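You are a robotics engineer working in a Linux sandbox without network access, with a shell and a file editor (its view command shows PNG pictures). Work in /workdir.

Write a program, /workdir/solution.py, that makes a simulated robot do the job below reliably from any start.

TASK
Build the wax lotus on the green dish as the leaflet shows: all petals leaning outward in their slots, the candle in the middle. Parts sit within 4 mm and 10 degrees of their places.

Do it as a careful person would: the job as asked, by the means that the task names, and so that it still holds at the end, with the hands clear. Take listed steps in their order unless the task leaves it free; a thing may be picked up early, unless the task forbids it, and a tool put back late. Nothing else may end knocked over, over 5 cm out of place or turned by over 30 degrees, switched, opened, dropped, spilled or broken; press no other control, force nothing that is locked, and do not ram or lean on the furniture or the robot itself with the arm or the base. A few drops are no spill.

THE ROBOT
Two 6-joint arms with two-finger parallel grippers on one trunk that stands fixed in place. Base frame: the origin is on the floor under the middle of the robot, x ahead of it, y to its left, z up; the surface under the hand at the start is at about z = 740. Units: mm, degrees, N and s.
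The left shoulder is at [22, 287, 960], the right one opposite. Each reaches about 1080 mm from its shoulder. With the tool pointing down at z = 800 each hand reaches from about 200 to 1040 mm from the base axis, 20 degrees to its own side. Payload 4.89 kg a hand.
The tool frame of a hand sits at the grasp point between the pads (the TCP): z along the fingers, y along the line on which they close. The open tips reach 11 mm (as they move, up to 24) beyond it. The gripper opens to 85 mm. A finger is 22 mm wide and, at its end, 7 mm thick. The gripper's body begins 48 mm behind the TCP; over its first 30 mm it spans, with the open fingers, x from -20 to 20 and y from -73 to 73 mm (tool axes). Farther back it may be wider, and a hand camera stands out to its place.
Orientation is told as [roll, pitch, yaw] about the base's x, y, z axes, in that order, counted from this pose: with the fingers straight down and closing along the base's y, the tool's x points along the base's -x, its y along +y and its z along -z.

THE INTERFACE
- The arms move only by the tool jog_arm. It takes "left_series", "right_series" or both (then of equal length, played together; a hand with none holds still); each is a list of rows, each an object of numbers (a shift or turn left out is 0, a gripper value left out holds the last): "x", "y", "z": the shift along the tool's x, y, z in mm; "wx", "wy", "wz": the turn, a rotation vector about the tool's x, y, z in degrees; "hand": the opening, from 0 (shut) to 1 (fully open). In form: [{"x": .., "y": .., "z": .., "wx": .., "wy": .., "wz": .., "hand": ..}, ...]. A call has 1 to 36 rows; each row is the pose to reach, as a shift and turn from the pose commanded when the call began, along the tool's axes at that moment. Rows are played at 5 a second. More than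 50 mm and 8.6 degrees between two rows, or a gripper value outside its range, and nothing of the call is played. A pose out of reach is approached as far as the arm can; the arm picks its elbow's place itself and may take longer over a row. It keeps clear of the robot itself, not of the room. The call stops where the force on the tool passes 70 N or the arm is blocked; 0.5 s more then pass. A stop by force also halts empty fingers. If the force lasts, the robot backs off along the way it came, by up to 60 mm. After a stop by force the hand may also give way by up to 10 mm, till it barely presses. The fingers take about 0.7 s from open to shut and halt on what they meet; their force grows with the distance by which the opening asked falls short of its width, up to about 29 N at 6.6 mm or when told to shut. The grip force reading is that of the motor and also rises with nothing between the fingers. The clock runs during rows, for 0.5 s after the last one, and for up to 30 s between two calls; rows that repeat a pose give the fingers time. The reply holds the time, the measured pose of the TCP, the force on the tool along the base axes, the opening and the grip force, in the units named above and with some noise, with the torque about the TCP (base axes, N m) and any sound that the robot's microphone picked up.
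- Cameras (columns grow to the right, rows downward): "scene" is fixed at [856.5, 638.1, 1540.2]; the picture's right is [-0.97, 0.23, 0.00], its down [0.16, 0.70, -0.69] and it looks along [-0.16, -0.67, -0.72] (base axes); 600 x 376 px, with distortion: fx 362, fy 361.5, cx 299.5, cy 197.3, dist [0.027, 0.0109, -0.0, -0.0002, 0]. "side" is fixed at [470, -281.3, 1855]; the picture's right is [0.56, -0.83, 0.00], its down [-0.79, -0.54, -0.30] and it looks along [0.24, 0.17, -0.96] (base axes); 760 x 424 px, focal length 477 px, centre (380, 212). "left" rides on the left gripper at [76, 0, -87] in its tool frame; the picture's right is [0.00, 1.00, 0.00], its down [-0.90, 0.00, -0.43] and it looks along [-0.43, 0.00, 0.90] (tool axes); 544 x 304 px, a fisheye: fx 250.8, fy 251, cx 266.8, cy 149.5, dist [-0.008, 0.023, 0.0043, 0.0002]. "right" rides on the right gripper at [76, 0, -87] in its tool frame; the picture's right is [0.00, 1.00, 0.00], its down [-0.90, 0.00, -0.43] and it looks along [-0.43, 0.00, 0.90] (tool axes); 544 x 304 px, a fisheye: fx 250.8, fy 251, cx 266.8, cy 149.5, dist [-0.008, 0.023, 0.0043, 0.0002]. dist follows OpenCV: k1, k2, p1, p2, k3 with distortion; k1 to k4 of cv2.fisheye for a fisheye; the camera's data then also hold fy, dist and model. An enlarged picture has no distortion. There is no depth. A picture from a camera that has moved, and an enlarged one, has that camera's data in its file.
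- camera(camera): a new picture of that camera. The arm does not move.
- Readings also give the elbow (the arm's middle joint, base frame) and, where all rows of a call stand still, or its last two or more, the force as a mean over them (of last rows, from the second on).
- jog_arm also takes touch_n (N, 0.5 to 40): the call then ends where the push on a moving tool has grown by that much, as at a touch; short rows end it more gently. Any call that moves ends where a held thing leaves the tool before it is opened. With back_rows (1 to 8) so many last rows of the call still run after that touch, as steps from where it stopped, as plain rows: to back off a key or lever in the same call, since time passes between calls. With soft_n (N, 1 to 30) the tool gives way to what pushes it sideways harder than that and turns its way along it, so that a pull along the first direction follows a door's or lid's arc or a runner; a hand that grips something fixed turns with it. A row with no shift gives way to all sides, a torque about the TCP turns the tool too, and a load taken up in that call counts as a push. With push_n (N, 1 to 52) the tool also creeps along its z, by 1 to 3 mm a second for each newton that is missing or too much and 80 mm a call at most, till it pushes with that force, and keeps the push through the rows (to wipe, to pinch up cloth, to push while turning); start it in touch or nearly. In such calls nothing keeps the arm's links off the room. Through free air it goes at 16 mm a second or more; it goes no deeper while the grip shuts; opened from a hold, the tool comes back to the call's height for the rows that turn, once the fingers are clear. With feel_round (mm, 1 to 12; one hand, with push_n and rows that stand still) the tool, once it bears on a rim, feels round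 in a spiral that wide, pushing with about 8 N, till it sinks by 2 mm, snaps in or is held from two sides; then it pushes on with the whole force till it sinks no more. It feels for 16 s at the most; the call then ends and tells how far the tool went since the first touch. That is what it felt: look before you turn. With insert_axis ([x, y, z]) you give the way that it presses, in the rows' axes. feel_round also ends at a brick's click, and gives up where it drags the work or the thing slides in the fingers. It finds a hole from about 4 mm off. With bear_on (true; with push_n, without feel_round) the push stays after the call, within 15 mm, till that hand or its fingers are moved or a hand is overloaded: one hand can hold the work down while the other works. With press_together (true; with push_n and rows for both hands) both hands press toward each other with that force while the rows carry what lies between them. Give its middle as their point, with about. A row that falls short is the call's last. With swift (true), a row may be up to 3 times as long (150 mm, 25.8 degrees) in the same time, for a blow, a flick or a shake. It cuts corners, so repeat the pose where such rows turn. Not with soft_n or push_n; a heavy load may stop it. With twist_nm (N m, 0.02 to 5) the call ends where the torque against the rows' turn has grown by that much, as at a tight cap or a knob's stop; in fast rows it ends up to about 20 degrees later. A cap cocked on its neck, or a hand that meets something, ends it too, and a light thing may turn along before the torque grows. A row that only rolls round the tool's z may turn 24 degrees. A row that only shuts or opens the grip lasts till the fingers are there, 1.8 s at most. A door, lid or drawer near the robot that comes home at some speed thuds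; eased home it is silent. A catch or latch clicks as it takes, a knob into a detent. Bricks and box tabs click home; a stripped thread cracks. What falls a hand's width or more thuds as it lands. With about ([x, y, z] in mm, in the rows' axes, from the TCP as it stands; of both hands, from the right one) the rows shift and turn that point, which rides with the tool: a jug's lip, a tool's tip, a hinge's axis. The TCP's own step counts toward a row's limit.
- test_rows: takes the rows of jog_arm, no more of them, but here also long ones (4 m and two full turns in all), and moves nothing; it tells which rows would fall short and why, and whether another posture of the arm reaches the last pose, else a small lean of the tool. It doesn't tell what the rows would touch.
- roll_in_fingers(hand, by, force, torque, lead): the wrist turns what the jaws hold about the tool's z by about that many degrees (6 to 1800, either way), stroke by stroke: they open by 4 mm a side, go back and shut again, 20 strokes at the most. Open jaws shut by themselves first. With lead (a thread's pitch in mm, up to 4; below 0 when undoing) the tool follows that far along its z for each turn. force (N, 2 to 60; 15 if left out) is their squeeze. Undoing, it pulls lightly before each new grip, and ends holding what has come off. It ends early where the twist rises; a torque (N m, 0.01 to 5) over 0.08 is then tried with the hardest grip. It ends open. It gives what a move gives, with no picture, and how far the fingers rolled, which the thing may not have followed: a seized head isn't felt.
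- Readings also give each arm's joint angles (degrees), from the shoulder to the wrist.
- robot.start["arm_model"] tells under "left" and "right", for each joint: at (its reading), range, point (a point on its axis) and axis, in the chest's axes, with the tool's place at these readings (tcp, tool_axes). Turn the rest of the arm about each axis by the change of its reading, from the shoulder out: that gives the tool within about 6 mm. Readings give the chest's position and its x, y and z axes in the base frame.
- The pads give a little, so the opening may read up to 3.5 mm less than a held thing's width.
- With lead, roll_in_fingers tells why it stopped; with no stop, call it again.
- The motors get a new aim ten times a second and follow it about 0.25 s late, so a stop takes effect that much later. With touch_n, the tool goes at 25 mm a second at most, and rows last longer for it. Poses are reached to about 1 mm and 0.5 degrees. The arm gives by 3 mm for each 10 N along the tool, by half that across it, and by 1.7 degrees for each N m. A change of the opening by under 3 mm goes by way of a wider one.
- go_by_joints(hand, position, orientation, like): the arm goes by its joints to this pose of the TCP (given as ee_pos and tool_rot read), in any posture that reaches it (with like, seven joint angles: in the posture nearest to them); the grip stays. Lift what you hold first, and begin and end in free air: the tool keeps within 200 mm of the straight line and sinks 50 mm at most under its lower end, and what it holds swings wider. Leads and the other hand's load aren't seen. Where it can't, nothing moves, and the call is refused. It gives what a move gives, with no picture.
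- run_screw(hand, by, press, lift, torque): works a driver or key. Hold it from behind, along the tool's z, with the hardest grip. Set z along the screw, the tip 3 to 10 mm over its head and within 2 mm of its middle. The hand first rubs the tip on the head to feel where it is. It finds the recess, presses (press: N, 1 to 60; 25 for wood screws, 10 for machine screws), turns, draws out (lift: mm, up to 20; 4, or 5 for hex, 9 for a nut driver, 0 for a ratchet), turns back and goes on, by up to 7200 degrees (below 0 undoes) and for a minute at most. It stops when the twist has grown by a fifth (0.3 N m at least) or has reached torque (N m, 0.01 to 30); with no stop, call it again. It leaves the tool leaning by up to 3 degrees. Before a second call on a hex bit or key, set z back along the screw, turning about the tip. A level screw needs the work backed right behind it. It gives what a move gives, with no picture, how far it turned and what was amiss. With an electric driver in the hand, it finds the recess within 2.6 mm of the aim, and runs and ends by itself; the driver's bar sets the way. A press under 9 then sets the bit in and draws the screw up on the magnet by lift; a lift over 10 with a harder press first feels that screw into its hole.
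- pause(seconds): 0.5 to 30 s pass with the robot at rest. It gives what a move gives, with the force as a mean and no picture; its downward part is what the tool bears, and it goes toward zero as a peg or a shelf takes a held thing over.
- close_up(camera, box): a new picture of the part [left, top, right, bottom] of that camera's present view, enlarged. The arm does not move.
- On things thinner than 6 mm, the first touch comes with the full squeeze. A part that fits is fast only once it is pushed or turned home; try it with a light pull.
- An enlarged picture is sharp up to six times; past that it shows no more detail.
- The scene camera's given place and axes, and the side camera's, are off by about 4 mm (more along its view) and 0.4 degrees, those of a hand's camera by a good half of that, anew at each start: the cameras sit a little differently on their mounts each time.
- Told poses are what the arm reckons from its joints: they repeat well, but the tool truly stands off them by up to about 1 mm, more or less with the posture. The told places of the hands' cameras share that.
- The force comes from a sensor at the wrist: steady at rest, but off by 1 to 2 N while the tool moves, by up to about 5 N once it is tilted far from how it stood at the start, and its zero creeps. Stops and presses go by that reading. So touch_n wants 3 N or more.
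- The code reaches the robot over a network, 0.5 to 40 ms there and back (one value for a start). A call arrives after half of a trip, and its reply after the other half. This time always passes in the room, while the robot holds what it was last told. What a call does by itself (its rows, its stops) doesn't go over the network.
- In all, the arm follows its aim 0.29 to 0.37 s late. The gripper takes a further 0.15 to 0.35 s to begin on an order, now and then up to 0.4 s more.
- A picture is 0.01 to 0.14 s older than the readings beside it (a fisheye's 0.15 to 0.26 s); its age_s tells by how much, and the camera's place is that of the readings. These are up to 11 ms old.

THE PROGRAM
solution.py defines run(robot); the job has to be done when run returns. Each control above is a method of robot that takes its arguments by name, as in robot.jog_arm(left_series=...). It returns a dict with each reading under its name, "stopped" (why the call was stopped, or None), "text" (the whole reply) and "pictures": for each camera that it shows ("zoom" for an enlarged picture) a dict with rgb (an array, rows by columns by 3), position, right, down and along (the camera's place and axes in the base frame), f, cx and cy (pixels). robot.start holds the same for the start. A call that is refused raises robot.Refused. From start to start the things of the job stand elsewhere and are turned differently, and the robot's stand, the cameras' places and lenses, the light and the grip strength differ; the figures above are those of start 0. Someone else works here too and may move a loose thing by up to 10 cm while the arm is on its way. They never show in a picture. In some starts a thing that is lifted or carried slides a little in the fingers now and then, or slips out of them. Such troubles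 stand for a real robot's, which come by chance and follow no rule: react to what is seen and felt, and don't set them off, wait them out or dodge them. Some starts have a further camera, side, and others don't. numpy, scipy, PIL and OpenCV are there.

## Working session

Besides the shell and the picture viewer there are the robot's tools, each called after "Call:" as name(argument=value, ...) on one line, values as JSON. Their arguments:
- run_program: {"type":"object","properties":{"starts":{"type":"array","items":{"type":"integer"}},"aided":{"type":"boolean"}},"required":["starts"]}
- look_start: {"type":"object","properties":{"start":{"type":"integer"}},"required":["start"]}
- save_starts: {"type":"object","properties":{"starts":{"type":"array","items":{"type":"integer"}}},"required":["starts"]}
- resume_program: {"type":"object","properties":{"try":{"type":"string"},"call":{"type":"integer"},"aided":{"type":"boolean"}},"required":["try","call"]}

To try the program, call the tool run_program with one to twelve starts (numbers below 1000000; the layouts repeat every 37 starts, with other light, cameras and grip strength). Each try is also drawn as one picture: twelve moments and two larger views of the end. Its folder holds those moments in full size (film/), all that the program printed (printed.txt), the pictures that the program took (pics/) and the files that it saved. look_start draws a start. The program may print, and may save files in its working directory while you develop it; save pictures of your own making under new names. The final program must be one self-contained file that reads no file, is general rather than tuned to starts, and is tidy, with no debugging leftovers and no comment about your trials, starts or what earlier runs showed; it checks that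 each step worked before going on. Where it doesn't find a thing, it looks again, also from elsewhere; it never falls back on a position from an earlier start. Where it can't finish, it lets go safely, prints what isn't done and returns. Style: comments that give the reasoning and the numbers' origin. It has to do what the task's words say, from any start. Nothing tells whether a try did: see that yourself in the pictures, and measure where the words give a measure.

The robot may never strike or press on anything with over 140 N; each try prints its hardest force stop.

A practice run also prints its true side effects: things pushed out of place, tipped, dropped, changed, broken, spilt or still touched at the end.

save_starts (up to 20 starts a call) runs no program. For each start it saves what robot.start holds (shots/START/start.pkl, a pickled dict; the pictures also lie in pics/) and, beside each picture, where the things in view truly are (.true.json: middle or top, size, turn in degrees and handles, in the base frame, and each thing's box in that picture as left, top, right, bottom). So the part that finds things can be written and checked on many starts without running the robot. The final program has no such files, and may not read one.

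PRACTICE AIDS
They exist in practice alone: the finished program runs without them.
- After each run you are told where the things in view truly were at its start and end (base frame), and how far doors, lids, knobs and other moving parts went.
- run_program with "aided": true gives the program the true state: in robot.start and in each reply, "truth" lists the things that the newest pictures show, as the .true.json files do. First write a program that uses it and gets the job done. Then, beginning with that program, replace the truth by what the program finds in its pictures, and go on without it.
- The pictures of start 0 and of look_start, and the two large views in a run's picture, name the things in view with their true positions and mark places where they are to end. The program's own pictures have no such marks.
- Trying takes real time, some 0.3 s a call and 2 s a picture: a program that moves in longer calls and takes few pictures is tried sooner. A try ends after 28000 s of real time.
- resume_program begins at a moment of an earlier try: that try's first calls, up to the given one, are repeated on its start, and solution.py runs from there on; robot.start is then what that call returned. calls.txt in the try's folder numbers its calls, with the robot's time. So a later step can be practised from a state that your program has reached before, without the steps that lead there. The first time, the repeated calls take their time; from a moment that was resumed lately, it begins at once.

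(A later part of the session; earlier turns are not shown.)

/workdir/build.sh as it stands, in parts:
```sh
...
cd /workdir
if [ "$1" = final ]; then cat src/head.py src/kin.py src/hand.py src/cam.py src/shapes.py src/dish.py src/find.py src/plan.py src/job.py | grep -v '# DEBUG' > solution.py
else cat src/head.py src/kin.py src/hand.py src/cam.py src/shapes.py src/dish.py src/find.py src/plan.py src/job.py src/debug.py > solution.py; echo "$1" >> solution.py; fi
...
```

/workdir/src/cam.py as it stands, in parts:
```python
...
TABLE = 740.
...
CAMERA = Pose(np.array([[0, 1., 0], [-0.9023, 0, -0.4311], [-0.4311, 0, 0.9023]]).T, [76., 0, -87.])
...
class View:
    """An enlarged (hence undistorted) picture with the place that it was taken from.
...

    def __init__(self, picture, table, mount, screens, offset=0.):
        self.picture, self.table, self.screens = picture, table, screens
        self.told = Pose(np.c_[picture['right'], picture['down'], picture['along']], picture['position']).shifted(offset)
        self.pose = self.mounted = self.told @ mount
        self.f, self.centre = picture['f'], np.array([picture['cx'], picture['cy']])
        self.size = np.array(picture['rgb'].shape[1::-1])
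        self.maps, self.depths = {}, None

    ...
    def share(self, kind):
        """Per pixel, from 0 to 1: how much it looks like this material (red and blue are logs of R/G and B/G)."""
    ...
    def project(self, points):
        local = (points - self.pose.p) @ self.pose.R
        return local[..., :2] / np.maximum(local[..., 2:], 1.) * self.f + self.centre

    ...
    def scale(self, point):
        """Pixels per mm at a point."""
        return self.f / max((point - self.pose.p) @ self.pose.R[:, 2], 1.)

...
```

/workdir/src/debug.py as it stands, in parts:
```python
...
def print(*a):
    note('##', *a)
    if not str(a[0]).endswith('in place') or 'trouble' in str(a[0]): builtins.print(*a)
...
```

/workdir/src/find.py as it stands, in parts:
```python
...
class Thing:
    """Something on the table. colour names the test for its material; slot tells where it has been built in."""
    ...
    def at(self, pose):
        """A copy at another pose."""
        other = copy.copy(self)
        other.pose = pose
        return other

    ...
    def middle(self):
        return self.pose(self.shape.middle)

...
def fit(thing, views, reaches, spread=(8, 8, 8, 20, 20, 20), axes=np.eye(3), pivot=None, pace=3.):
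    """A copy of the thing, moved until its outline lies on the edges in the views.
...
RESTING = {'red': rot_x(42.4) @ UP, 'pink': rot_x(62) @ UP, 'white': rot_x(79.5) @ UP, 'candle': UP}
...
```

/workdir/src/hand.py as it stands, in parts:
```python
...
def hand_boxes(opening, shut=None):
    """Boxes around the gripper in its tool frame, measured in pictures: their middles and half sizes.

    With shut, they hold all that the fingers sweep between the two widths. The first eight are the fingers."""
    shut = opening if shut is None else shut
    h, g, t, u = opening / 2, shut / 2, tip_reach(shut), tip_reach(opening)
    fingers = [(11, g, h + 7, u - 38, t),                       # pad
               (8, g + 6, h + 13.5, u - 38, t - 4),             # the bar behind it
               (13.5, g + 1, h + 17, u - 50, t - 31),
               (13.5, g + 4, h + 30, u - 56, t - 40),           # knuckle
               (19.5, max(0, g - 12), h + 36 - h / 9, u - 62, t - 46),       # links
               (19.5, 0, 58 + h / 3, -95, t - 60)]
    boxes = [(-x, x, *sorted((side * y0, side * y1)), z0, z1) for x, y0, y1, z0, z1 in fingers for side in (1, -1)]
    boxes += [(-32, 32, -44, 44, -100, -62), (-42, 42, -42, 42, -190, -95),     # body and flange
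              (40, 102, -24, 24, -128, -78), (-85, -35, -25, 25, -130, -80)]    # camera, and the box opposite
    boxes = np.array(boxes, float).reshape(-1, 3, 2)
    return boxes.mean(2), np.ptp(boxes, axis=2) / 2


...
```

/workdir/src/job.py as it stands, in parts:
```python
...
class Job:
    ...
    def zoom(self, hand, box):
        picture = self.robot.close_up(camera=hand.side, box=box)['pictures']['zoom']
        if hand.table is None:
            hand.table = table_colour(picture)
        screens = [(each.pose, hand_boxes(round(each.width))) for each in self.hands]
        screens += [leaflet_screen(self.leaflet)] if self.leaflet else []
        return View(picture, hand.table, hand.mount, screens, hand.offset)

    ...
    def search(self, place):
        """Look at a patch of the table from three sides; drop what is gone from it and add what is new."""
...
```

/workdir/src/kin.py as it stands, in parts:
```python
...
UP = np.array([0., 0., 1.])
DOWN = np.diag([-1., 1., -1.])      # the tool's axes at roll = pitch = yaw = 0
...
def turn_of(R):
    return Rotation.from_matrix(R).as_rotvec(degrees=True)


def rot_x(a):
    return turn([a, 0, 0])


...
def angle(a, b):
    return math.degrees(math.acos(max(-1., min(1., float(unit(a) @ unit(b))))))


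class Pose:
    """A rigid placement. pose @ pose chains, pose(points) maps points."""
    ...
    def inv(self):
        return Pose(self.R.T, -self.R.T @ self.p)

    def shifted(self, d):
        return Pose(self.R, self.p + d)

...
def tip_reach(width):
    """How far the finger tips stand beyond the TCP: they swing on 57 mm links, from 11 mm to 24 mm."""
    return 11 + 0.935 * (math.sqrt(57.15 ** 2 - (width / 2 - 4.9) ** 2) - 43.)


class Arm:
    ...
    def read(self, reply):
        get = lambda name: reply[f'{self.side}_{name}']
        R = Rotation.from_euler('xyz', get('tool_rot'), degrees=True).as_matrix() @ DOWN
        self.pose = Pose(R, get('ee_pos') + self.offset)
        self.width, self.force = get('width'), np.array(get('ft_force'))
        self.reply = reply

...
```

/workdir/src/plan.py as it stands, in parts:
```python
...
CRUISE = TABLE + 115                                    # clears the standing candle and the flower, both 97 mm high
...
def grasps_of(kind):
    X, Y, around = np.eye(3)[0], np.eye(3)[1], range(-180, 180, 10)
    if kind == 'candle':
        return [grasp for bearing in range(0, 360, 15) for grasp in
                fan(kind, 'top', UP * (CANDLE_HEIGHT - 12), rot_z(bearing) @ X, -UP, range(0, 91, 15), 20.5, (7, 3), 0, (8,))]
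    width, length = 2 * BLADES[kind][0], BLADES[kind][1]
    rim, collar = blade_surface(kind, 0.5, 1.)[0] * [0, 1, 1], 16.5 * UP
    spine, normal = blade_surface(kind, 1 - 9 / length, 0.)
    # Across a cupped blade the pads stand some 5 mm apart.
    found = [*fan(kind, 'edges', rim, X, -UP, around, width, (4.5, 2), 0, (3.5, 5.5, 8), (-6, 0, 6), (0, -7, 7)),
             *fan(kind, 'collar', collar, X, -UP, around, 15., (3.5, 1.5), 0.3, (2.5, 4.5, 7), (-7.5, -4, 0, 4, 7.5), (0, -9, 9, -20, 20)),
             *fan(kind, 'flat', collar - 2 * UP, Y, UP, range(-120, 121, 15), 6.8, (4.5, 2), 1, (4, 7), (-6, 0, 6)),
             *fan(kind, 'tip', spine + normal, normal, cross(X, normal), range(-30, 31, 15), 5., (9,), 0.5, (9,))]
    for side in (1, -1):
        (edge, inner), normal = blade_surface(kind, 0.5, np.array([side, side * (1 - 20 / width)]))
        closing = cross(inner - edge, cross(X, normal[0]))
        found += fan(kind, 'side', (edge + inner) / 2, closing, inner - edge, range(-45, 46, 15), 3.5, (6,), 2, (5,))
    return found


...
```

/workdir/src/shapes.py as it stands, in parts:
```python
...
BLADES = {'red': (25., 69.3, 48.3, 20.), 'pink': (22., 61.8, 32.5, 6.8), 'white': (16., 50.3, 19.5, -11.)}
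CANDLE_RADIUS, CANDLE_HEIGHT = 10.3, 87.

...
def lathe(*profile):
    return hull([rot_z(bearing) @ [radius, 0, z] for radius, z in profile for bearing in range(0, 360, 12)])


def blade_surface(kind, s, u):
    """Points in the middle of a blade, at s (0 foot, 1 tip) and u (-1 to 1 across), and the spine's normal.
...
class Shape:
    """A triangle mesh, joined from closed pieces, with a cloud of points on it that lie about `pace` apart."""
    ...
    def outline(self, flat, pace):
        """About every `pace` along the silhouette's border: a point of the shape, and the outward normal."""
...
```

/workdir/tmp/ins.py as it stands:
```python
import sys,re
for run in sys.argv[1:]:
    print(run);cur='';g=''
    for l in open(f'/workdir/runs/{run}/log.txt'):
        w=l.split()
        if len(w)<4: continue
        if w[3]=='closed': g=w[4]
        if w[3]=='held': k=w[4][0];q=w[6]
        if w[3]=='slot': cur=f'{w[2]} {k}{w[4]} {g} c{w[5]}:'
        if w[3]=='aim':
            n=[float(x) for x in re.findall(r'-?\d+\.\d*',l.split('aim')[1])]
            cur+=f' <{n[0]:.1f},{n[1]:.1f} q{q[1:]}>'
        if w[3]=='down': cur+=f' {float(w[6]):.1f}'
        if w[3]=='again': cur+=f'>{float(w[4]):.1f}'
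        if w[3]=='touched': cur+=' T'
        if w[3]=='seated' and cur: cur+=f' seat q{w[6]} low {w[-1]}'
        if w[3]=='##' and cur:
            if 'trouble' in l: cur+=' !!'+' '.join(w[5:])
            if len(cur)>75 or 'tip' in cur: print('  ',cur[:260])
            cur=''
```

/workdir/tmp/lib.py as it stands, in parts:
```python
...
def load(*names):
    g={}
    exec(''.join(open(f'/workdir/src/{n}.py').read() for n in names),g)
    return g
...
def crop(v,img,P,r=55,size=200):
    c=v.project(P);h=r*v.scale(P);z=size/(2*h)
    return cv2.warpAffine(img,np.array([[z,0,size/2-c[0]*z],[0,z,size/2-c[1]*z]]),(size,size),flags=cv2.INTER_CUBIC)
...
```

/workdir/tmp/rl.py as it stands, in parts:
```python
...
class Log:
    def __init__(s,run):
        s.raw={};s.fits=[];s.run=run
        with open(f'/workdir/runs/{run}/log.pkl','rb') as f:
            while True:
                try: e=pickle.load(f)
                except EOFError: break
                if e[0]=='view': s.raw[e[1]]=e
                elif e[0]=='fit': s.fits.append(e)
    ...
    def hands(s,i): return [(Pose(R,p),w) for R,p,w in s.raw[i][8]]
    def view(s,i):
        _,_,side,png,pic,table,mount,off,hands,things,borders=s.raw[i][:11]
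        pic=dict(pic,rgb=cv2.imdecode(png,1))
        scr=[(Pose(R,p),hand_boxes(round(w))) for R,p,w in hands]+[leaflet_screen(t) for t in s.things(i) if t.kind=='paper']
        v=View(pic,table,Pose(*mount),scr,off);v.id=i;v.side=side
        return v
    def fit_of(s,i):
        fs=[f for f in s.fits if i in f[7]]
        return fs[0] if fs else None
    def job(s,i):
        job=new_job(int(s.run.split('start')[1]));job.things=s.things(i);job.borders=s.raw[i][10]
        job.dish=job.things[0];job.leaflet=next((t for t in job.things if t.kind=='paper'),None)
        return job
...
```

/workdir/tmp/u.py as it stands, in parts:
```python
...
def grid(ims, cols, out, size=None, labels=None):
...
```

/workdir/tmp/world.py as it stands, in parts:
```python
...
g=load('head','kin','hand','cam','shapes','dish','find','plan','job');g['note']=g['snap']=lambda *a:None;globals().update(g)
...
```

View /workdir/tmp/o.png

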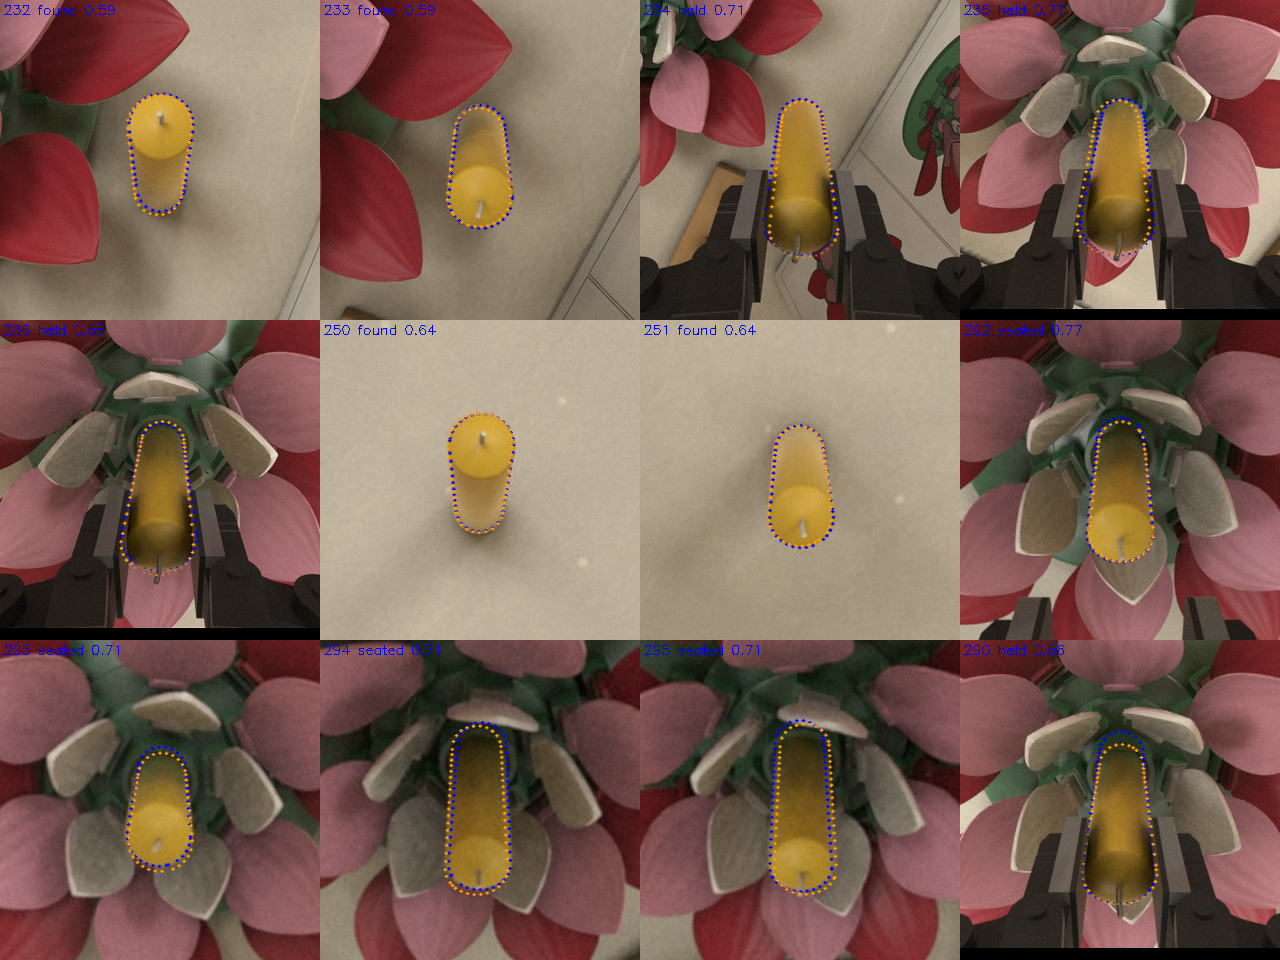

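```bash
cd /workdir && cat > tmp/a.py <<'E'
from rl import *
sets=[]
for run,pairs in (('014_start0',((232,233,234),(250,251,252),(268,269,270),(286,287,288))),('014_start3',((327,328,329),))):
    L=Log(run)
    for a,b,c in pairs:
        f=L.fit_of(a);V=[L.view(i) for i in (a,b,c)]
        # in-hand view moved back to where the hand gripped: lift is straight up, by CRUISE-TABLE
        v=V[2];v.share('candle');T=Pose(p=[0,0,-115+Thing('candle',Pose(*f[4])).lowest-740]);v.pose=v.mounted=T@v.pose;v.screens=[(T@p,bx) for p,bx in v.screens]
        sets.append((Pose(None,[*Thing('candle',Pose(*f[4])).middle[:2],740]),V))
for r in (10.6,11,11.3):
  for h in (82,84,86,88):
    sh=Shape(3.,lathe((r-.5,0),(r,.5),(r,h-1.5),(5.5,h+1.5)));qs=[]
    for P,V in sets:
        t=fit(Thing('candle',P,sh),V[:2],(2,1,.7),(3,3,.01,.01,.01,.01));u=fit(t,V[2:],(2,1,.7),(1,1,.01,.5,.5,.01));qs.append((t.quality,u.quality))
    print(r,h,(np.mean(qs,0)*100).round())
E
timeout 550 python -u tmp/a.py
```

```text
10.6 82 [55. 60.]
10.6 84 [59. 66.]
10.6 86 [75. 71.]
10.6 88 [81. 74.]
11 82 [68. 72.]
11 84 [77. 78.]
11 86 [89. 79.]
11 88 [76. 81.]
11.3 82 [64. 73.]
11.3 84 [76. 77.]
11.3 86 [76. 79.]
11.3 88 [57. 79.]
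```

```bash
cd /workdir && cat > tmp/a.py <<'E'
from rl import *
L=Log('014_start0')
for i in (28,29,49,50,54,55,66,68,126,127,131,132):
    v=L.view(i);H,w=L.hands(i)[int(v.side=='left')];c=H.inv()@v.told;f=L.fit_of(i);P=H.inv()@Pose(*f[4])
    print(i,v.side,'cam',c.p,'part in tool',P.p,P(blade_surface(f[2],.5,0.)[0]),'w',w,'x axis',P.R[:,0]*10,'tool',turn_of(H.R@DOWN))
E
python tmp/a.py; R=45 python tmp/rl.py 014_start0 49 50 54 55 126 127 131 132
```

```text
28 right cam [ 74.7   2.  -86.7] part in tool [23.8  7.9 57.7] [-10.    3.3  24.3] w 49.1 x axis [-0.3 -9.9  1.6] tool [-28.8   7.2 117.3]
29 right cam [ 76.9   1.4 -86.4] part in tool [25.9  7.2 58. ] [-8.1  3.  24.8] w 49.1 x axis [-0.2 -9.9  1.5] tool [ -3.3 -12.9  64.8]
49 left cam [ 76.    1.4 -86.9] part in tool [37.1  0.9 50.8] [-1.7  1.4 22.9] w 49.6 x axis [  0.1 -10.   -0.3] tool [-1.3 24.   5.1]
50 left cam [ 76.7  -1.2 -87.1] part in tool [38.  -1.7 50.5] [-0.8 -1.2 22.8] w 49.6 x axis [  0.1 -10.   -0.3] tool [ -16.5  -13.5 -111. ]
54 left cam [ 75.5  -1.3 -87.1] part in tool [44.  -0.8 51.8] [ 4.1 -1.3 25.6] w 49.6 x axis [  0.2 -10.   -0.1] tool [  18.1    2.9 -161.8]
55 left cam [ 77.   -0.  -87.1] part in tool [45.6  0.6 52.1] [ 5.7 -0.  25.9] w 49.6 x axis [  0.2 -10.   -0.1] tool [-11.4 -18.1 -65.7]
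66 right cam [ 74.3  -1.2 -86. ] part in tool [ 7.3 -1.1 66.6] [-6.8 -1.2 21.1] w 49.6 x axis [ -0.1 -10.    0. ] tool [ 27.2  33.  -96.4]
68 right cam [ 74.8   1.7 -86.2] part in tool [ 7.4  2.  66.3] [-6.5  1.6 20.7] w 49.6 x axis [ -0.2 -10.    0.1] tool [-18.8  12.6 110.6]
126 right cam [ 77.5  -0.9 -86.8] part in tool [-46.7  -0.3  47.2] [-5.  -0.6 25.8] w 43.5 x axis [ 0. 10. -0.] tool [ -1.7 -21.4  -7. ]
127 right cam [ 73.6  -0.6 -87.2] part in tool [-50.8   2.7  47. ] [-9.4 -0.6 25.4] w 43.5 x axis [ 0.7 10.  -0.2] tool [  52.1   14.3 -142.4]
131 right cam [ 74.3   1.4 -86.7] part in tool [40.4  1.1 54.6] [ 3.1  1.3 26.3] w 43.5 x axis [ -0.1 -10.    0. ] tool [-39.5  13.3 137.2]
132 right cam [ 76.   -1.5 -86.1] part in tool [42.4 -1.9 55. ] [ 4.9 -1.4 26.8] w 43.5 x axis [  0.  -10.   -0.2] tool [-23.7 -23.7 -88.3]
```

View /workdir/tmp/o.png

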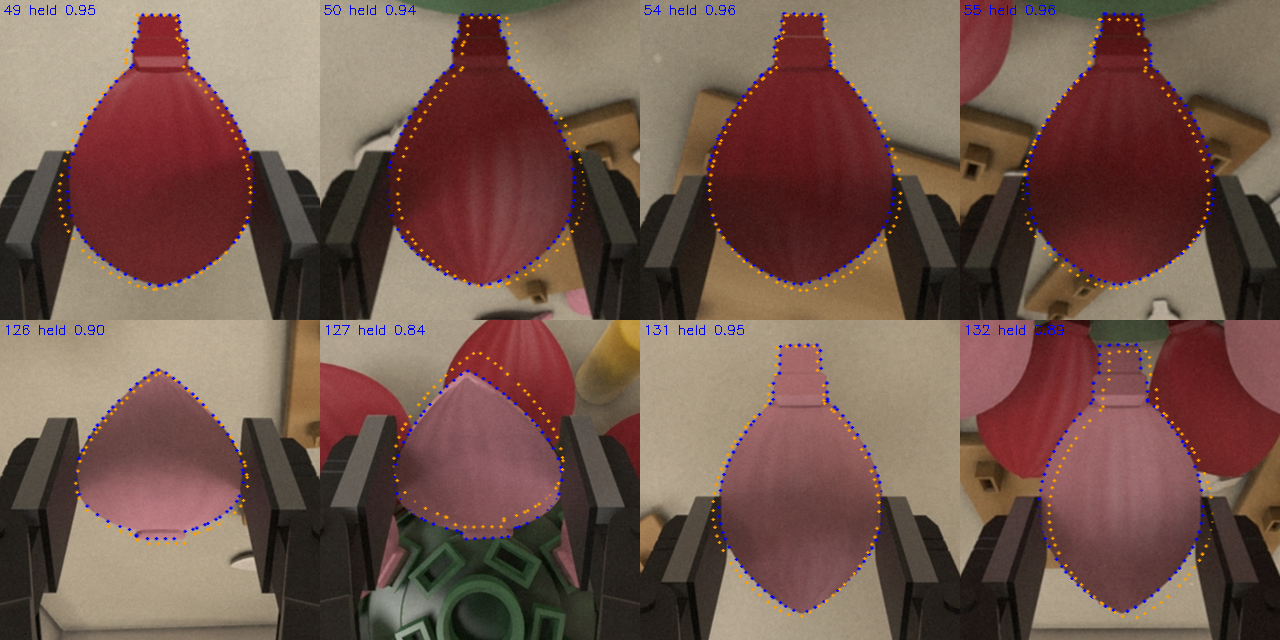

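```bash
cd /workdir && cat > tmp/a.py <<'E'
from rl import *
np.set_printoptions(precision=2)
for run in ('014_start0','014_start1','014_start9'):
  L=Log(run)
  for side in ('right','left'):
    W=[];T=[];RW=[];RT=[]
    for i,e in L.raw.items():
        if e[2]!=side or i<17: continue
        pic=e[4];H,w=L.hands(i)[int(side=='left')];C=H@CAMERA
        d=np.array(pic['position'])+e[7]-C.p;W.append(d);T.append(H.R.T@d)
    print(run,side,len(W),'world',np.mean(W,0),np.std(W,0),'tool',np.mean(T,0),np.std(T,0),'mount',e[6][1],turn_of(e[6][0]),'offset',e[7])
print({k:v for k,v in pic.items()})
S=pickle.load(open('shots/0/start.pkl','rb'));print({k:v for k,v in S['pictures']['left'].items() if k!='rgb'},S['left_ee_pos'])
E
python tmp/a.py
```

```text
014_start0 right 155 world [-1.59 -0.34 -0.95] [0.24 0.26 0.18] tool [ 0.12 -0.24  0.82] [1.07 1.28 0.41] mount [ 0.52 -0.59  2.73] [ 0.02 -0.02 -0.02] offset [-1.04 -1.7  -0.31]
014_start0 left 127 world [-0.66  1.2  -0.16] [0.28 0.27 0.22] tool [ 0.04  0.03 -0.06] [0.78 1.15 0.42] mount [ 0.52 -0.59  2.73] [ 0.02 -0.02 -0.02] offset [-1.04 -1.7  -0.31]
014_start1 right 219 world [ 0.95  1.07 -0.7 ] [0.22 0.26 0.17] tool [-0.71  0.54  0.75] [0.79 0.78 0.3 ] mount [ 2.72  1.07 -1.85] [0.18 0.02 0.18] offset [0.   0.   0.22]
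014_start1 left 105 world [ 1.16 -0.42 -0.1 ] [0.26 0.24 0.19] tool [-0.7   0.06  0.19] [0.73 0.74 0.29] mount [ 2.72  1.07 -1.85] [0.18 0.02 0.18] offset [0.   0.   0.22]
014_start9 right 286 world [ 0.95 -1.3  -0.81] [0.2  0.25 0.19] tool [-0.94 -0.64  0.61] [1.03 0.67 0.48] mount [2.1  2.5  1.49] [ 0.09 -0.02  0.13] offset [0.   0.   0.26]
014_start9 left 96 world [-0.72 -0.91 -0.1 ] [0.27 0.25 0.19] tool [-0.01 -0.14  0.23] [0.69 0.89 0.44] mount [2.1  2.5  1.49] [ 0.09 -0.02  0.13] offset [0.   0.   0.26]
{'position': array([ 769.3,  -35. , 1019.8]), 'right': array([ 0.49, -0.87,  0.  ]), 'down': array([-0.79, -0.45,  0.43]), 'along': array([-0.37, -0.21, -0.9 ]), 'f': 946.0, 'cx': 273.0, 'cy': 410.1, 'age_s': 0.229}
{'position': array([ 544.8,  120.7, 1150.6]), 'right': array([0., 1., 0.]), 'down': array([ 0.9 , -0.  ,  0.43]), 'along': array([ 0.43,  0.  , -0.9 ]), 'f': 250.8, 'cx': 266.8, 'cy': 149.5, 'fy': 251.0, 'dist': array([-0.01,  0.02,  0.  ,  0.  ]), 'model': 'fisheye', 'age_s': 0.189} [621.1, 119.2, 1063.5]
```

```bash
cd /workdir && cat > tmp/a.py <<'E'
from rl import *
np.set_printoptions(precision=2)
for run in ('014_start0','014_start1','014_start9'):
  L=Log(run)
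  for side in ('right','left'):
    RW=[];RT=[];W=[];X=[]
    for i,e in L.raw.items():
        if e[2]!=side or i<17: continue
        pic=e[4];H,w=L.hands(i)[int(side=='left')];C=H@CAMERA;R=np.c_[pic['right'],pic['down'],pic['along']]
        r=turn_of(R@C.R.T);RW.append(r);RT.append(H.R.T@r);W.append(np.array(pic['position'])+e[7]-C.p);X.append(np.r_[1,H.p/300,H.R.ravel()])
    res=np.array(W)-np.array(X)@np.linalg.lstsq(np.array(X),np.array(W),rcond=None)[0]
    print(run,side,'rot world',np.mean(RW,0),np.std(RW,0),'tool',np.mean(RT,0),np.std(RT,0),'pos resid after posture fit',res.std(0))
E
python tmp/a.py; grep -n "close_up\|camera(" src/ex*.py src/base.py | head -5; grep -rn "keys" runs/00[1-4]*/printed.txt | head -3; cat runs/001*/printed.txt | head -30 | cut -c1-300
```

```text
014_start0 right rot world [ 0.07 -0.01 -0.04] [0.05 0.04 0.04] tool [-0.02  0.05  0.04] [0.06 0.06 0.04] pos resid after posture fit [0.16 0.15 0.14]
014_start0 left rot world [ 0.08 -0.03 -0.05] [0.06 0.08 0.08] tool [-0.01  0.06  0.06] [0.08 0.06 0.1 ] pos resid after posture fit [0.16 0.19 0.19]
014_start1 right rot world [-0.07  0.06 -0.06] [0.05 0.05 0.04] tool [0.04 0.07 0.06] [0.05 0.06 0.04] pos resid after posture fit [0.16 0.16 0.15]
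014_start1 left rot world [-0.05  0.05 -0.06] [0.05 0.08 0.07] tool [0.02 0.05 0.04] [0.07 0.06 0.1 ] pos resid after posture fit [0.15 0.18 0.15]
014_start9 right rot world [ 0.03  0.04 -0.14] [0.05 0.06 0.06] tool [-0.02  0.06  0.13] [0.05 0.04 0.07] pos resid after posture fit [0.16 0.17 0.16]
014_start9 left rot world [ 0.03  0.02 -0.15] [0.06 0.06 0.06] tool [-0.01  0.07  0.12] [0.09 0.06 0.06] pos resid after posture fit [0.17 0.18 0.14]
src/ex1.py:8:    keep('a', robot.camera(camera='right'))
src/ex1.py:9:    r = robot.close_up(camera='side', box=[350, 0, 560, 200]); keep('b', r); print(r['text']); print({k: v if k != 'rgb' else v.shape for k, v in r['pictures']['zoom'].items()})
src/ex1.py:10:    r = robot.close_up(camera='right', box=[180, 60, 360, 240]); keep('c', r); print({k: v if k != 'rgb' else v.shape for k, v in r['pictures']['zoom'].items()})
src/ex1.py:12:    keep('d', robot.camera(camera='right'))
src/ex1.py:13:    keep('e', robot.close_up(camera='right', box=[140, 60, 400, 260]))
runs/003_start0/printed.txt:21:dict_keys(['stopped', 'text', 't', 'left_ee_pos', 'left_tool_rot', 'left_ft_force', 'left_ft_torque', 'left_width', 'left_gripper_force', 'left_joint angles', 'left_elbow', 'right_ee_pos', 'right_tool_rot', 'right_ft_force', 'right_ft_torque', 'right_width', 'right_gripper_force', 'right_joint angles', 'right_elbow', "left joints allow a turn about the tool's z of", 'chest position', 'chest axes', 'truth', 'pictures']) dict_keys([])cat: 'runs/001*/printed.txt': No such file or directory
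```

```bash
cd /workdir && cp -r src src_014
python - <<'E'
import re
def sub(f,a,b,n=1):
    s=open(f).read();assert s.count(a)>=1,(f,a);open(f,'w').write(s.replace(a,b) if n==0 else s.replace(a,b,n))
sub('src/cam.py','''    def __init__(self, picture, table, mount, screens, offset=0.):
        self.picture, self.table, self.screens = picture, table, screens
        self.told = Pose(np.c_[picture['right'], picture['down'], picture['along']], picture['position']).shifted(offset)
''','''    def __init__(self, picture, table, tool, mount, screens):
        self.picture, self.table, self.screens = picture, table, screens
        # The place told with a picture stands up to 2 mm off the told tool pose, and it is the tool that must fit.
        self.told = tool @ CAMERA
''')
sub('src/job.py','View(picture, hand.table, hand.mount, screens, hand.offset)','View(picture, hand.table, hand.pose, hand.mount, screens)')
sub('src/shapes.py','CANDLE_RADIUS, CANDLE_HEIGHT = 10.3, 87.','CANDLE_RADIUS, CANDLE_HEIGHT = 11., 86.')
sub('src/hand.py','(19.5, max(0, g - 12), h + 36','(19.5, min(g + 1, max(12, g - 12)), h + 36')
sub('src/plan.py',"range(0, 91, 15), 20.5,","range(0, 91, 15), 22.,")
sub('tmp/rl.py',"v=View(pic,table,Pose(*mount),scr,off)","v=View(pic,table,s.hands(i)[int(side=='left')][0],Pose(*mount),scr)")
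E
cat > tmp/a.py <<'E'
from rl import *
import re
for k in BLADES:
    R=rot_x(90)
    t=Thing(k,Pose(rot_x(-angle(RESTING[k],UP))));t.pose=t.pose.shifted(-UP*t.lowest)
    print(k,'up',t.pose.R[2],RESTING[k],'edge heights',t.pose(blade_surface(k,np.array([.2,.35,.5,.65,.8,.9,1]),1.)[0])[:,2],'spine',t.pose(blade_surface(k,np.array([0,.2,.35,.5,.65,.8,.9,1]),0.)[0])[:,2],'tab',t.pose([[0,0,0],[0,0,16.5]])[:,2])
out=[];ims=[];labs=[]
G0=[g for g in grasps_of('white') if g.name=='tip']
for run in ('014_start0','014_start1','014_start3','014_start9'):
    L=Log(run);lines=open(f'runs/{run}/log.txt').read().split('\n')
    for n,l in enumerate(lines):
        if 'closed tip' in l:
            hs=[x for x in lines[n+1:n+6] if ' held ' in x][:2]
            ids=[int(a) for x in hs for a in re.search(r'views \[(.*?)\]',x).group(1).split(',')]
            f=L.fit_of(ids[0]);kind=f[2]
            if len(ids)!=3 or kind!='white': continue
            V=[L.view(i) for i in ids];k=int(V[0].side=='left')
            H0,w=L.hands(ids[0])[k];H2=L.hands(ids[2])[k][0]
            t=Thing(kind,Pose(*f[5]));t.colour=f[3];pads=H0@Pose(p=[0,0,tip_reach(w)-7])
            r=fit(t,V[:2],(3,2,1.2,.8),(2,.3,2,1.5,3,.5,1.5,1.5,1.5),pads.R,pads.p)
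            d=pads.inv()@r.pose@t.pose.inv()@pads
            t2=r.at(H2@H0.inv()@r.pose);pads2=H2@H0.inv()@pads
            r2=fit(t2,V[2:],(3,2,1.2,.8),(.7,.2,.4,1.5,2,.3),pads2.R,pads2.p);d2=pads2.inv()@r2.pose@t2.pose.inv()@pads2
            print(run[-1],ids[0],'q %.2f'%r.quality,d.p,turn_of(d.R),'slack',V[1].pose.p-V[1].mounted.p,'| q %.2f'%r2.quality,turn_of(d2.R),'tab moved',(t2.pose.inv()@r2.pose).p,'sight %.0f'%angle(t.pose.R[:,2],V[0].pose.p-t.pose.p))
            if len(ims)<24: 
                c=r2.pose([0,0,12]);v=V[2];im=crop(v,np.uint8(np.clip(v.picture['rgb']*1.4,0,255)),c,22,213);z=213/(44*v.scale(c))
                pts=t.shape.outline(v.project(r2.pose(t.shape.vertices)),1.8*v.scale(c))[0]
                for p in (v.project(r2.pose(pts))-v.project(c))*z+106.5: cv2.circle(im,tuple(np.round(p*4).astype(int)),3,(0,0,255),-1,cv2.LINE_AA,2)
                ims.append(im);labs.append(f'{run[-1]}:{ids[2]}')
grid(ims,6,'tmp/o.png',labels=labs)
E
timeout 550 python -u tmp/a.py
```

```text
red up [ 0.  -0.7  0.7] [ 0.  -0.7  0.7] edge heights [18.8 19.3 18.1 15.2 10.5  6.4  1.4] spine [13.9 13.3 12.2 10.5  8.3  5.6  3.5  1.1] tab [ 1.3 13.5]
pink up [ 0.  -0.9  0.5] [ 0.  -0.9  0.5] edge heights [13.5 13.8 13.1 11.1  7.9  5.1  1.4] spine [9.7 8.5 7.5 6.3 5.  3.5 2.4 1.2] tab [1.9 9.6]
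white up [ 0.  -1.   0.2] [ 0.  -1.   0.2] edge heights [7.3 7.4 7.1 6.4 5.  3.8 2.1] spine [4.9 3.5 2.7 2.2 1.8 1.7 1.7 1.8] tab [2.3 5.3]
0 172 q 0.61 [-0.2 -0.2  1.2] [ 0.1  1.9 -0.1] slack [-1.8 -3.6  1.3] | q 0.56 [ 0.2 -0.4 -0. ] tab moved [-0.1  0.2 -0.1] sight 27
0 194 q 0.54 [-2.3 -0.2  0.2] [ 0.1  0.8 -0.3] slack [1.5 3.  2.5] | q 0.48 [ 0.3 -0.5 -0. ] tab moved [-0.2  0.4 -0.2] sight 27
0 205 q 0.57 [0.4 0.1 0.8] [-1.4  1.5 -0.5] slack [-1.2 -2.4  1.8] | q 0.49 [-0.3 -0.1 -0.3] tab moved [-0.1 -0.  -0.3] sight 48
0 214 q 0.59 [ 0.9 -0.1  0.4] [ 0.1  0.5 -0.2] slack [-0.3 -2.5  0.5] | q 0.42 [ 0.3 -0.1  0. ] tab moved [ 0.   0.3 -0.1] sight 27
0 228 q 0.55 [ 0.3 -0.1  0.2] [-0.7  3.1 -0.3] slack [-0.9 -2.5  0.9] | q 0.49 [ 0.8  1.  -0.1] tab moved [ 0.6  0.9 -0.1] sight 27
1 154 q 0.63 [-0.3 -0.2  0.8] [ 0.1 -1.3 -0. ] slack [ 0.5 -0.2  0.3] | q 0.56 [ 0.2 -0.6  0. ] tab moved [-0.2  0.1 -0.1] sight 27
1 163 q 0.67 [ 0.7  0.6 -0.7] [-1.1 -0.3 -0.1] slack [-0.1 -0.5 -0.3] | q 0.47 [-0.1 -0.   0. ] tab moved [-0.   0.2 -0.1] sight 27
1 173 q 0.65 [0.2 0.5 0.9] [ 0.1 -0.1  0.1] slack [-0.2  0.6 -0.9] | q 0.50 [-0.3 -0.1 -0. ] tab moved [ 0.1  0.3 -0.1] sight 27
1 326 q 0.58 [-0.9 -0.9  0.4] [-1.2  2.7 -0. ] slack [0.9 1.7 2.2] | q 0.38 [ 0.4 -0.4 -0. ] tab moved [-0.3  0.5 -0.1] sight 37
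3 123 q 0.61 [0.7 0.4 1.5] [1.  0.1 0.1] slack [0.3 1.2 1.5] | q 0.48 [-0.2  0.   0.1] tab moved [-0.1  0.2 -0.1] sight 37
3 139 q 0.57 [-2.   0.   1.1] [-0.3  0.4  0.2] slack [ 1.8 -0.6  1.4] | q 0.43 [ 0.3  1.3 -0.1] tab moved [ 2.1  0.1 -0.1] sight 18
3 155 q 0.61 [ 0.3 -0.3  1.6] [-1.5  2.9  0.3] slack [1.  1.1 1.8] | q 0.59 [0.2 0.4 0.1] tab moved [0.3 0.3 0.1] sight 37
3 165 q 0.52 [0.1 0.3 0.4] [ 1.4 -0.4  0.1] slack [ 1.5  0.6 -0.3] | q 0.49 [-1.9  0.4 -0.1] tab moved [-0.8  2.  -0.3] sight 27
3 220 q 0.63 [ 0.7  0.2 -0.4] [ 1.8 -0.3  0.1] slack [1.6 1.4 0.5] | q 0.53 [ 0.3 -0.7  0. ] tab moved [ 0.8 -0.2  0. ] sight 12
3 236 q 0.55 [ 0.8 -0.1 -0.1] [2.6 0.2 0. ] slack [0.5 0.7 0.8] | q 0.47 [-2.9  0.2 -0.1] tab moved [-0.2  3.2 -0.4] sight 27
3 252 q 0.51 [-0.8 -0.1 -1. ] [ 0.  -0.2 -0.4] slack [3.  2.  0.6] | q 0.41 [-0.4  2.2  0. ] tab moved [-3.1  0.3 -0.1] sight 18
3 266 q 0.60 [ 1.4  0.5 -0.7] [-0.1  0.2 -0.3] slack [-0.  1.  0.] | q 0.49 [-0.3  0.2 -0.1] tab moved [-0.   0.3  0. ] sight 27
3 291 q 0.54 [-0.2 -0.2  0.4] [ 2.6  0.  -0.1] slack [ 1.  -0.4  1.1] | q 0.36 [-2.1  0.9 -0. ] tab moved [-0.6  2.1 -0.4] sight 18
3 305 q 0.70 [ 2.1 -0.3 -2.8] [ 0.9 -0.4  0.5] slack [0.3 0.9 0.6] | q 0.51 [ 0.3 -0.   0.1] tab moved [-0.   0.3 -0. ] sight 27
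9 162 q 0.51 [-0.7 -0.1 -1.5] [ 0.4  0.5 -0. ] slack [ 1.6 -0.7  1.5] | q 0.53 [-0.  -0.2  0. ] tab moved [-0.   0.1 -0.1] sight 18
9 171 q 0.51 [-1.   0.4 -0.7] [0.1 0.5 0.2] slack [0.6 0.2 0.3] | q 0.27 [-1.9 -0.5  0. ] tab moved [ 1.6  1.7 -0.3] sight 18
9 185 q 0.67 [ 0.8 -0.2  0.4] [ 0.6  1.4 -0. ] slack [-1.7  2.1  3.5] | q 0.63 [-0.2 -1.3  0. ] tab moved [-0.2  0.1 -0.3] sight 26
9 194 q 0.60 [ 0.6  0.1 -1.3] [0.9 1.3 0.2] slack [-0.7  2.5  3. ] | q 0.55 [ 0.3 -0.7  0.1] tab moved [ 0.7  0.2 -0.5] sight 26
```

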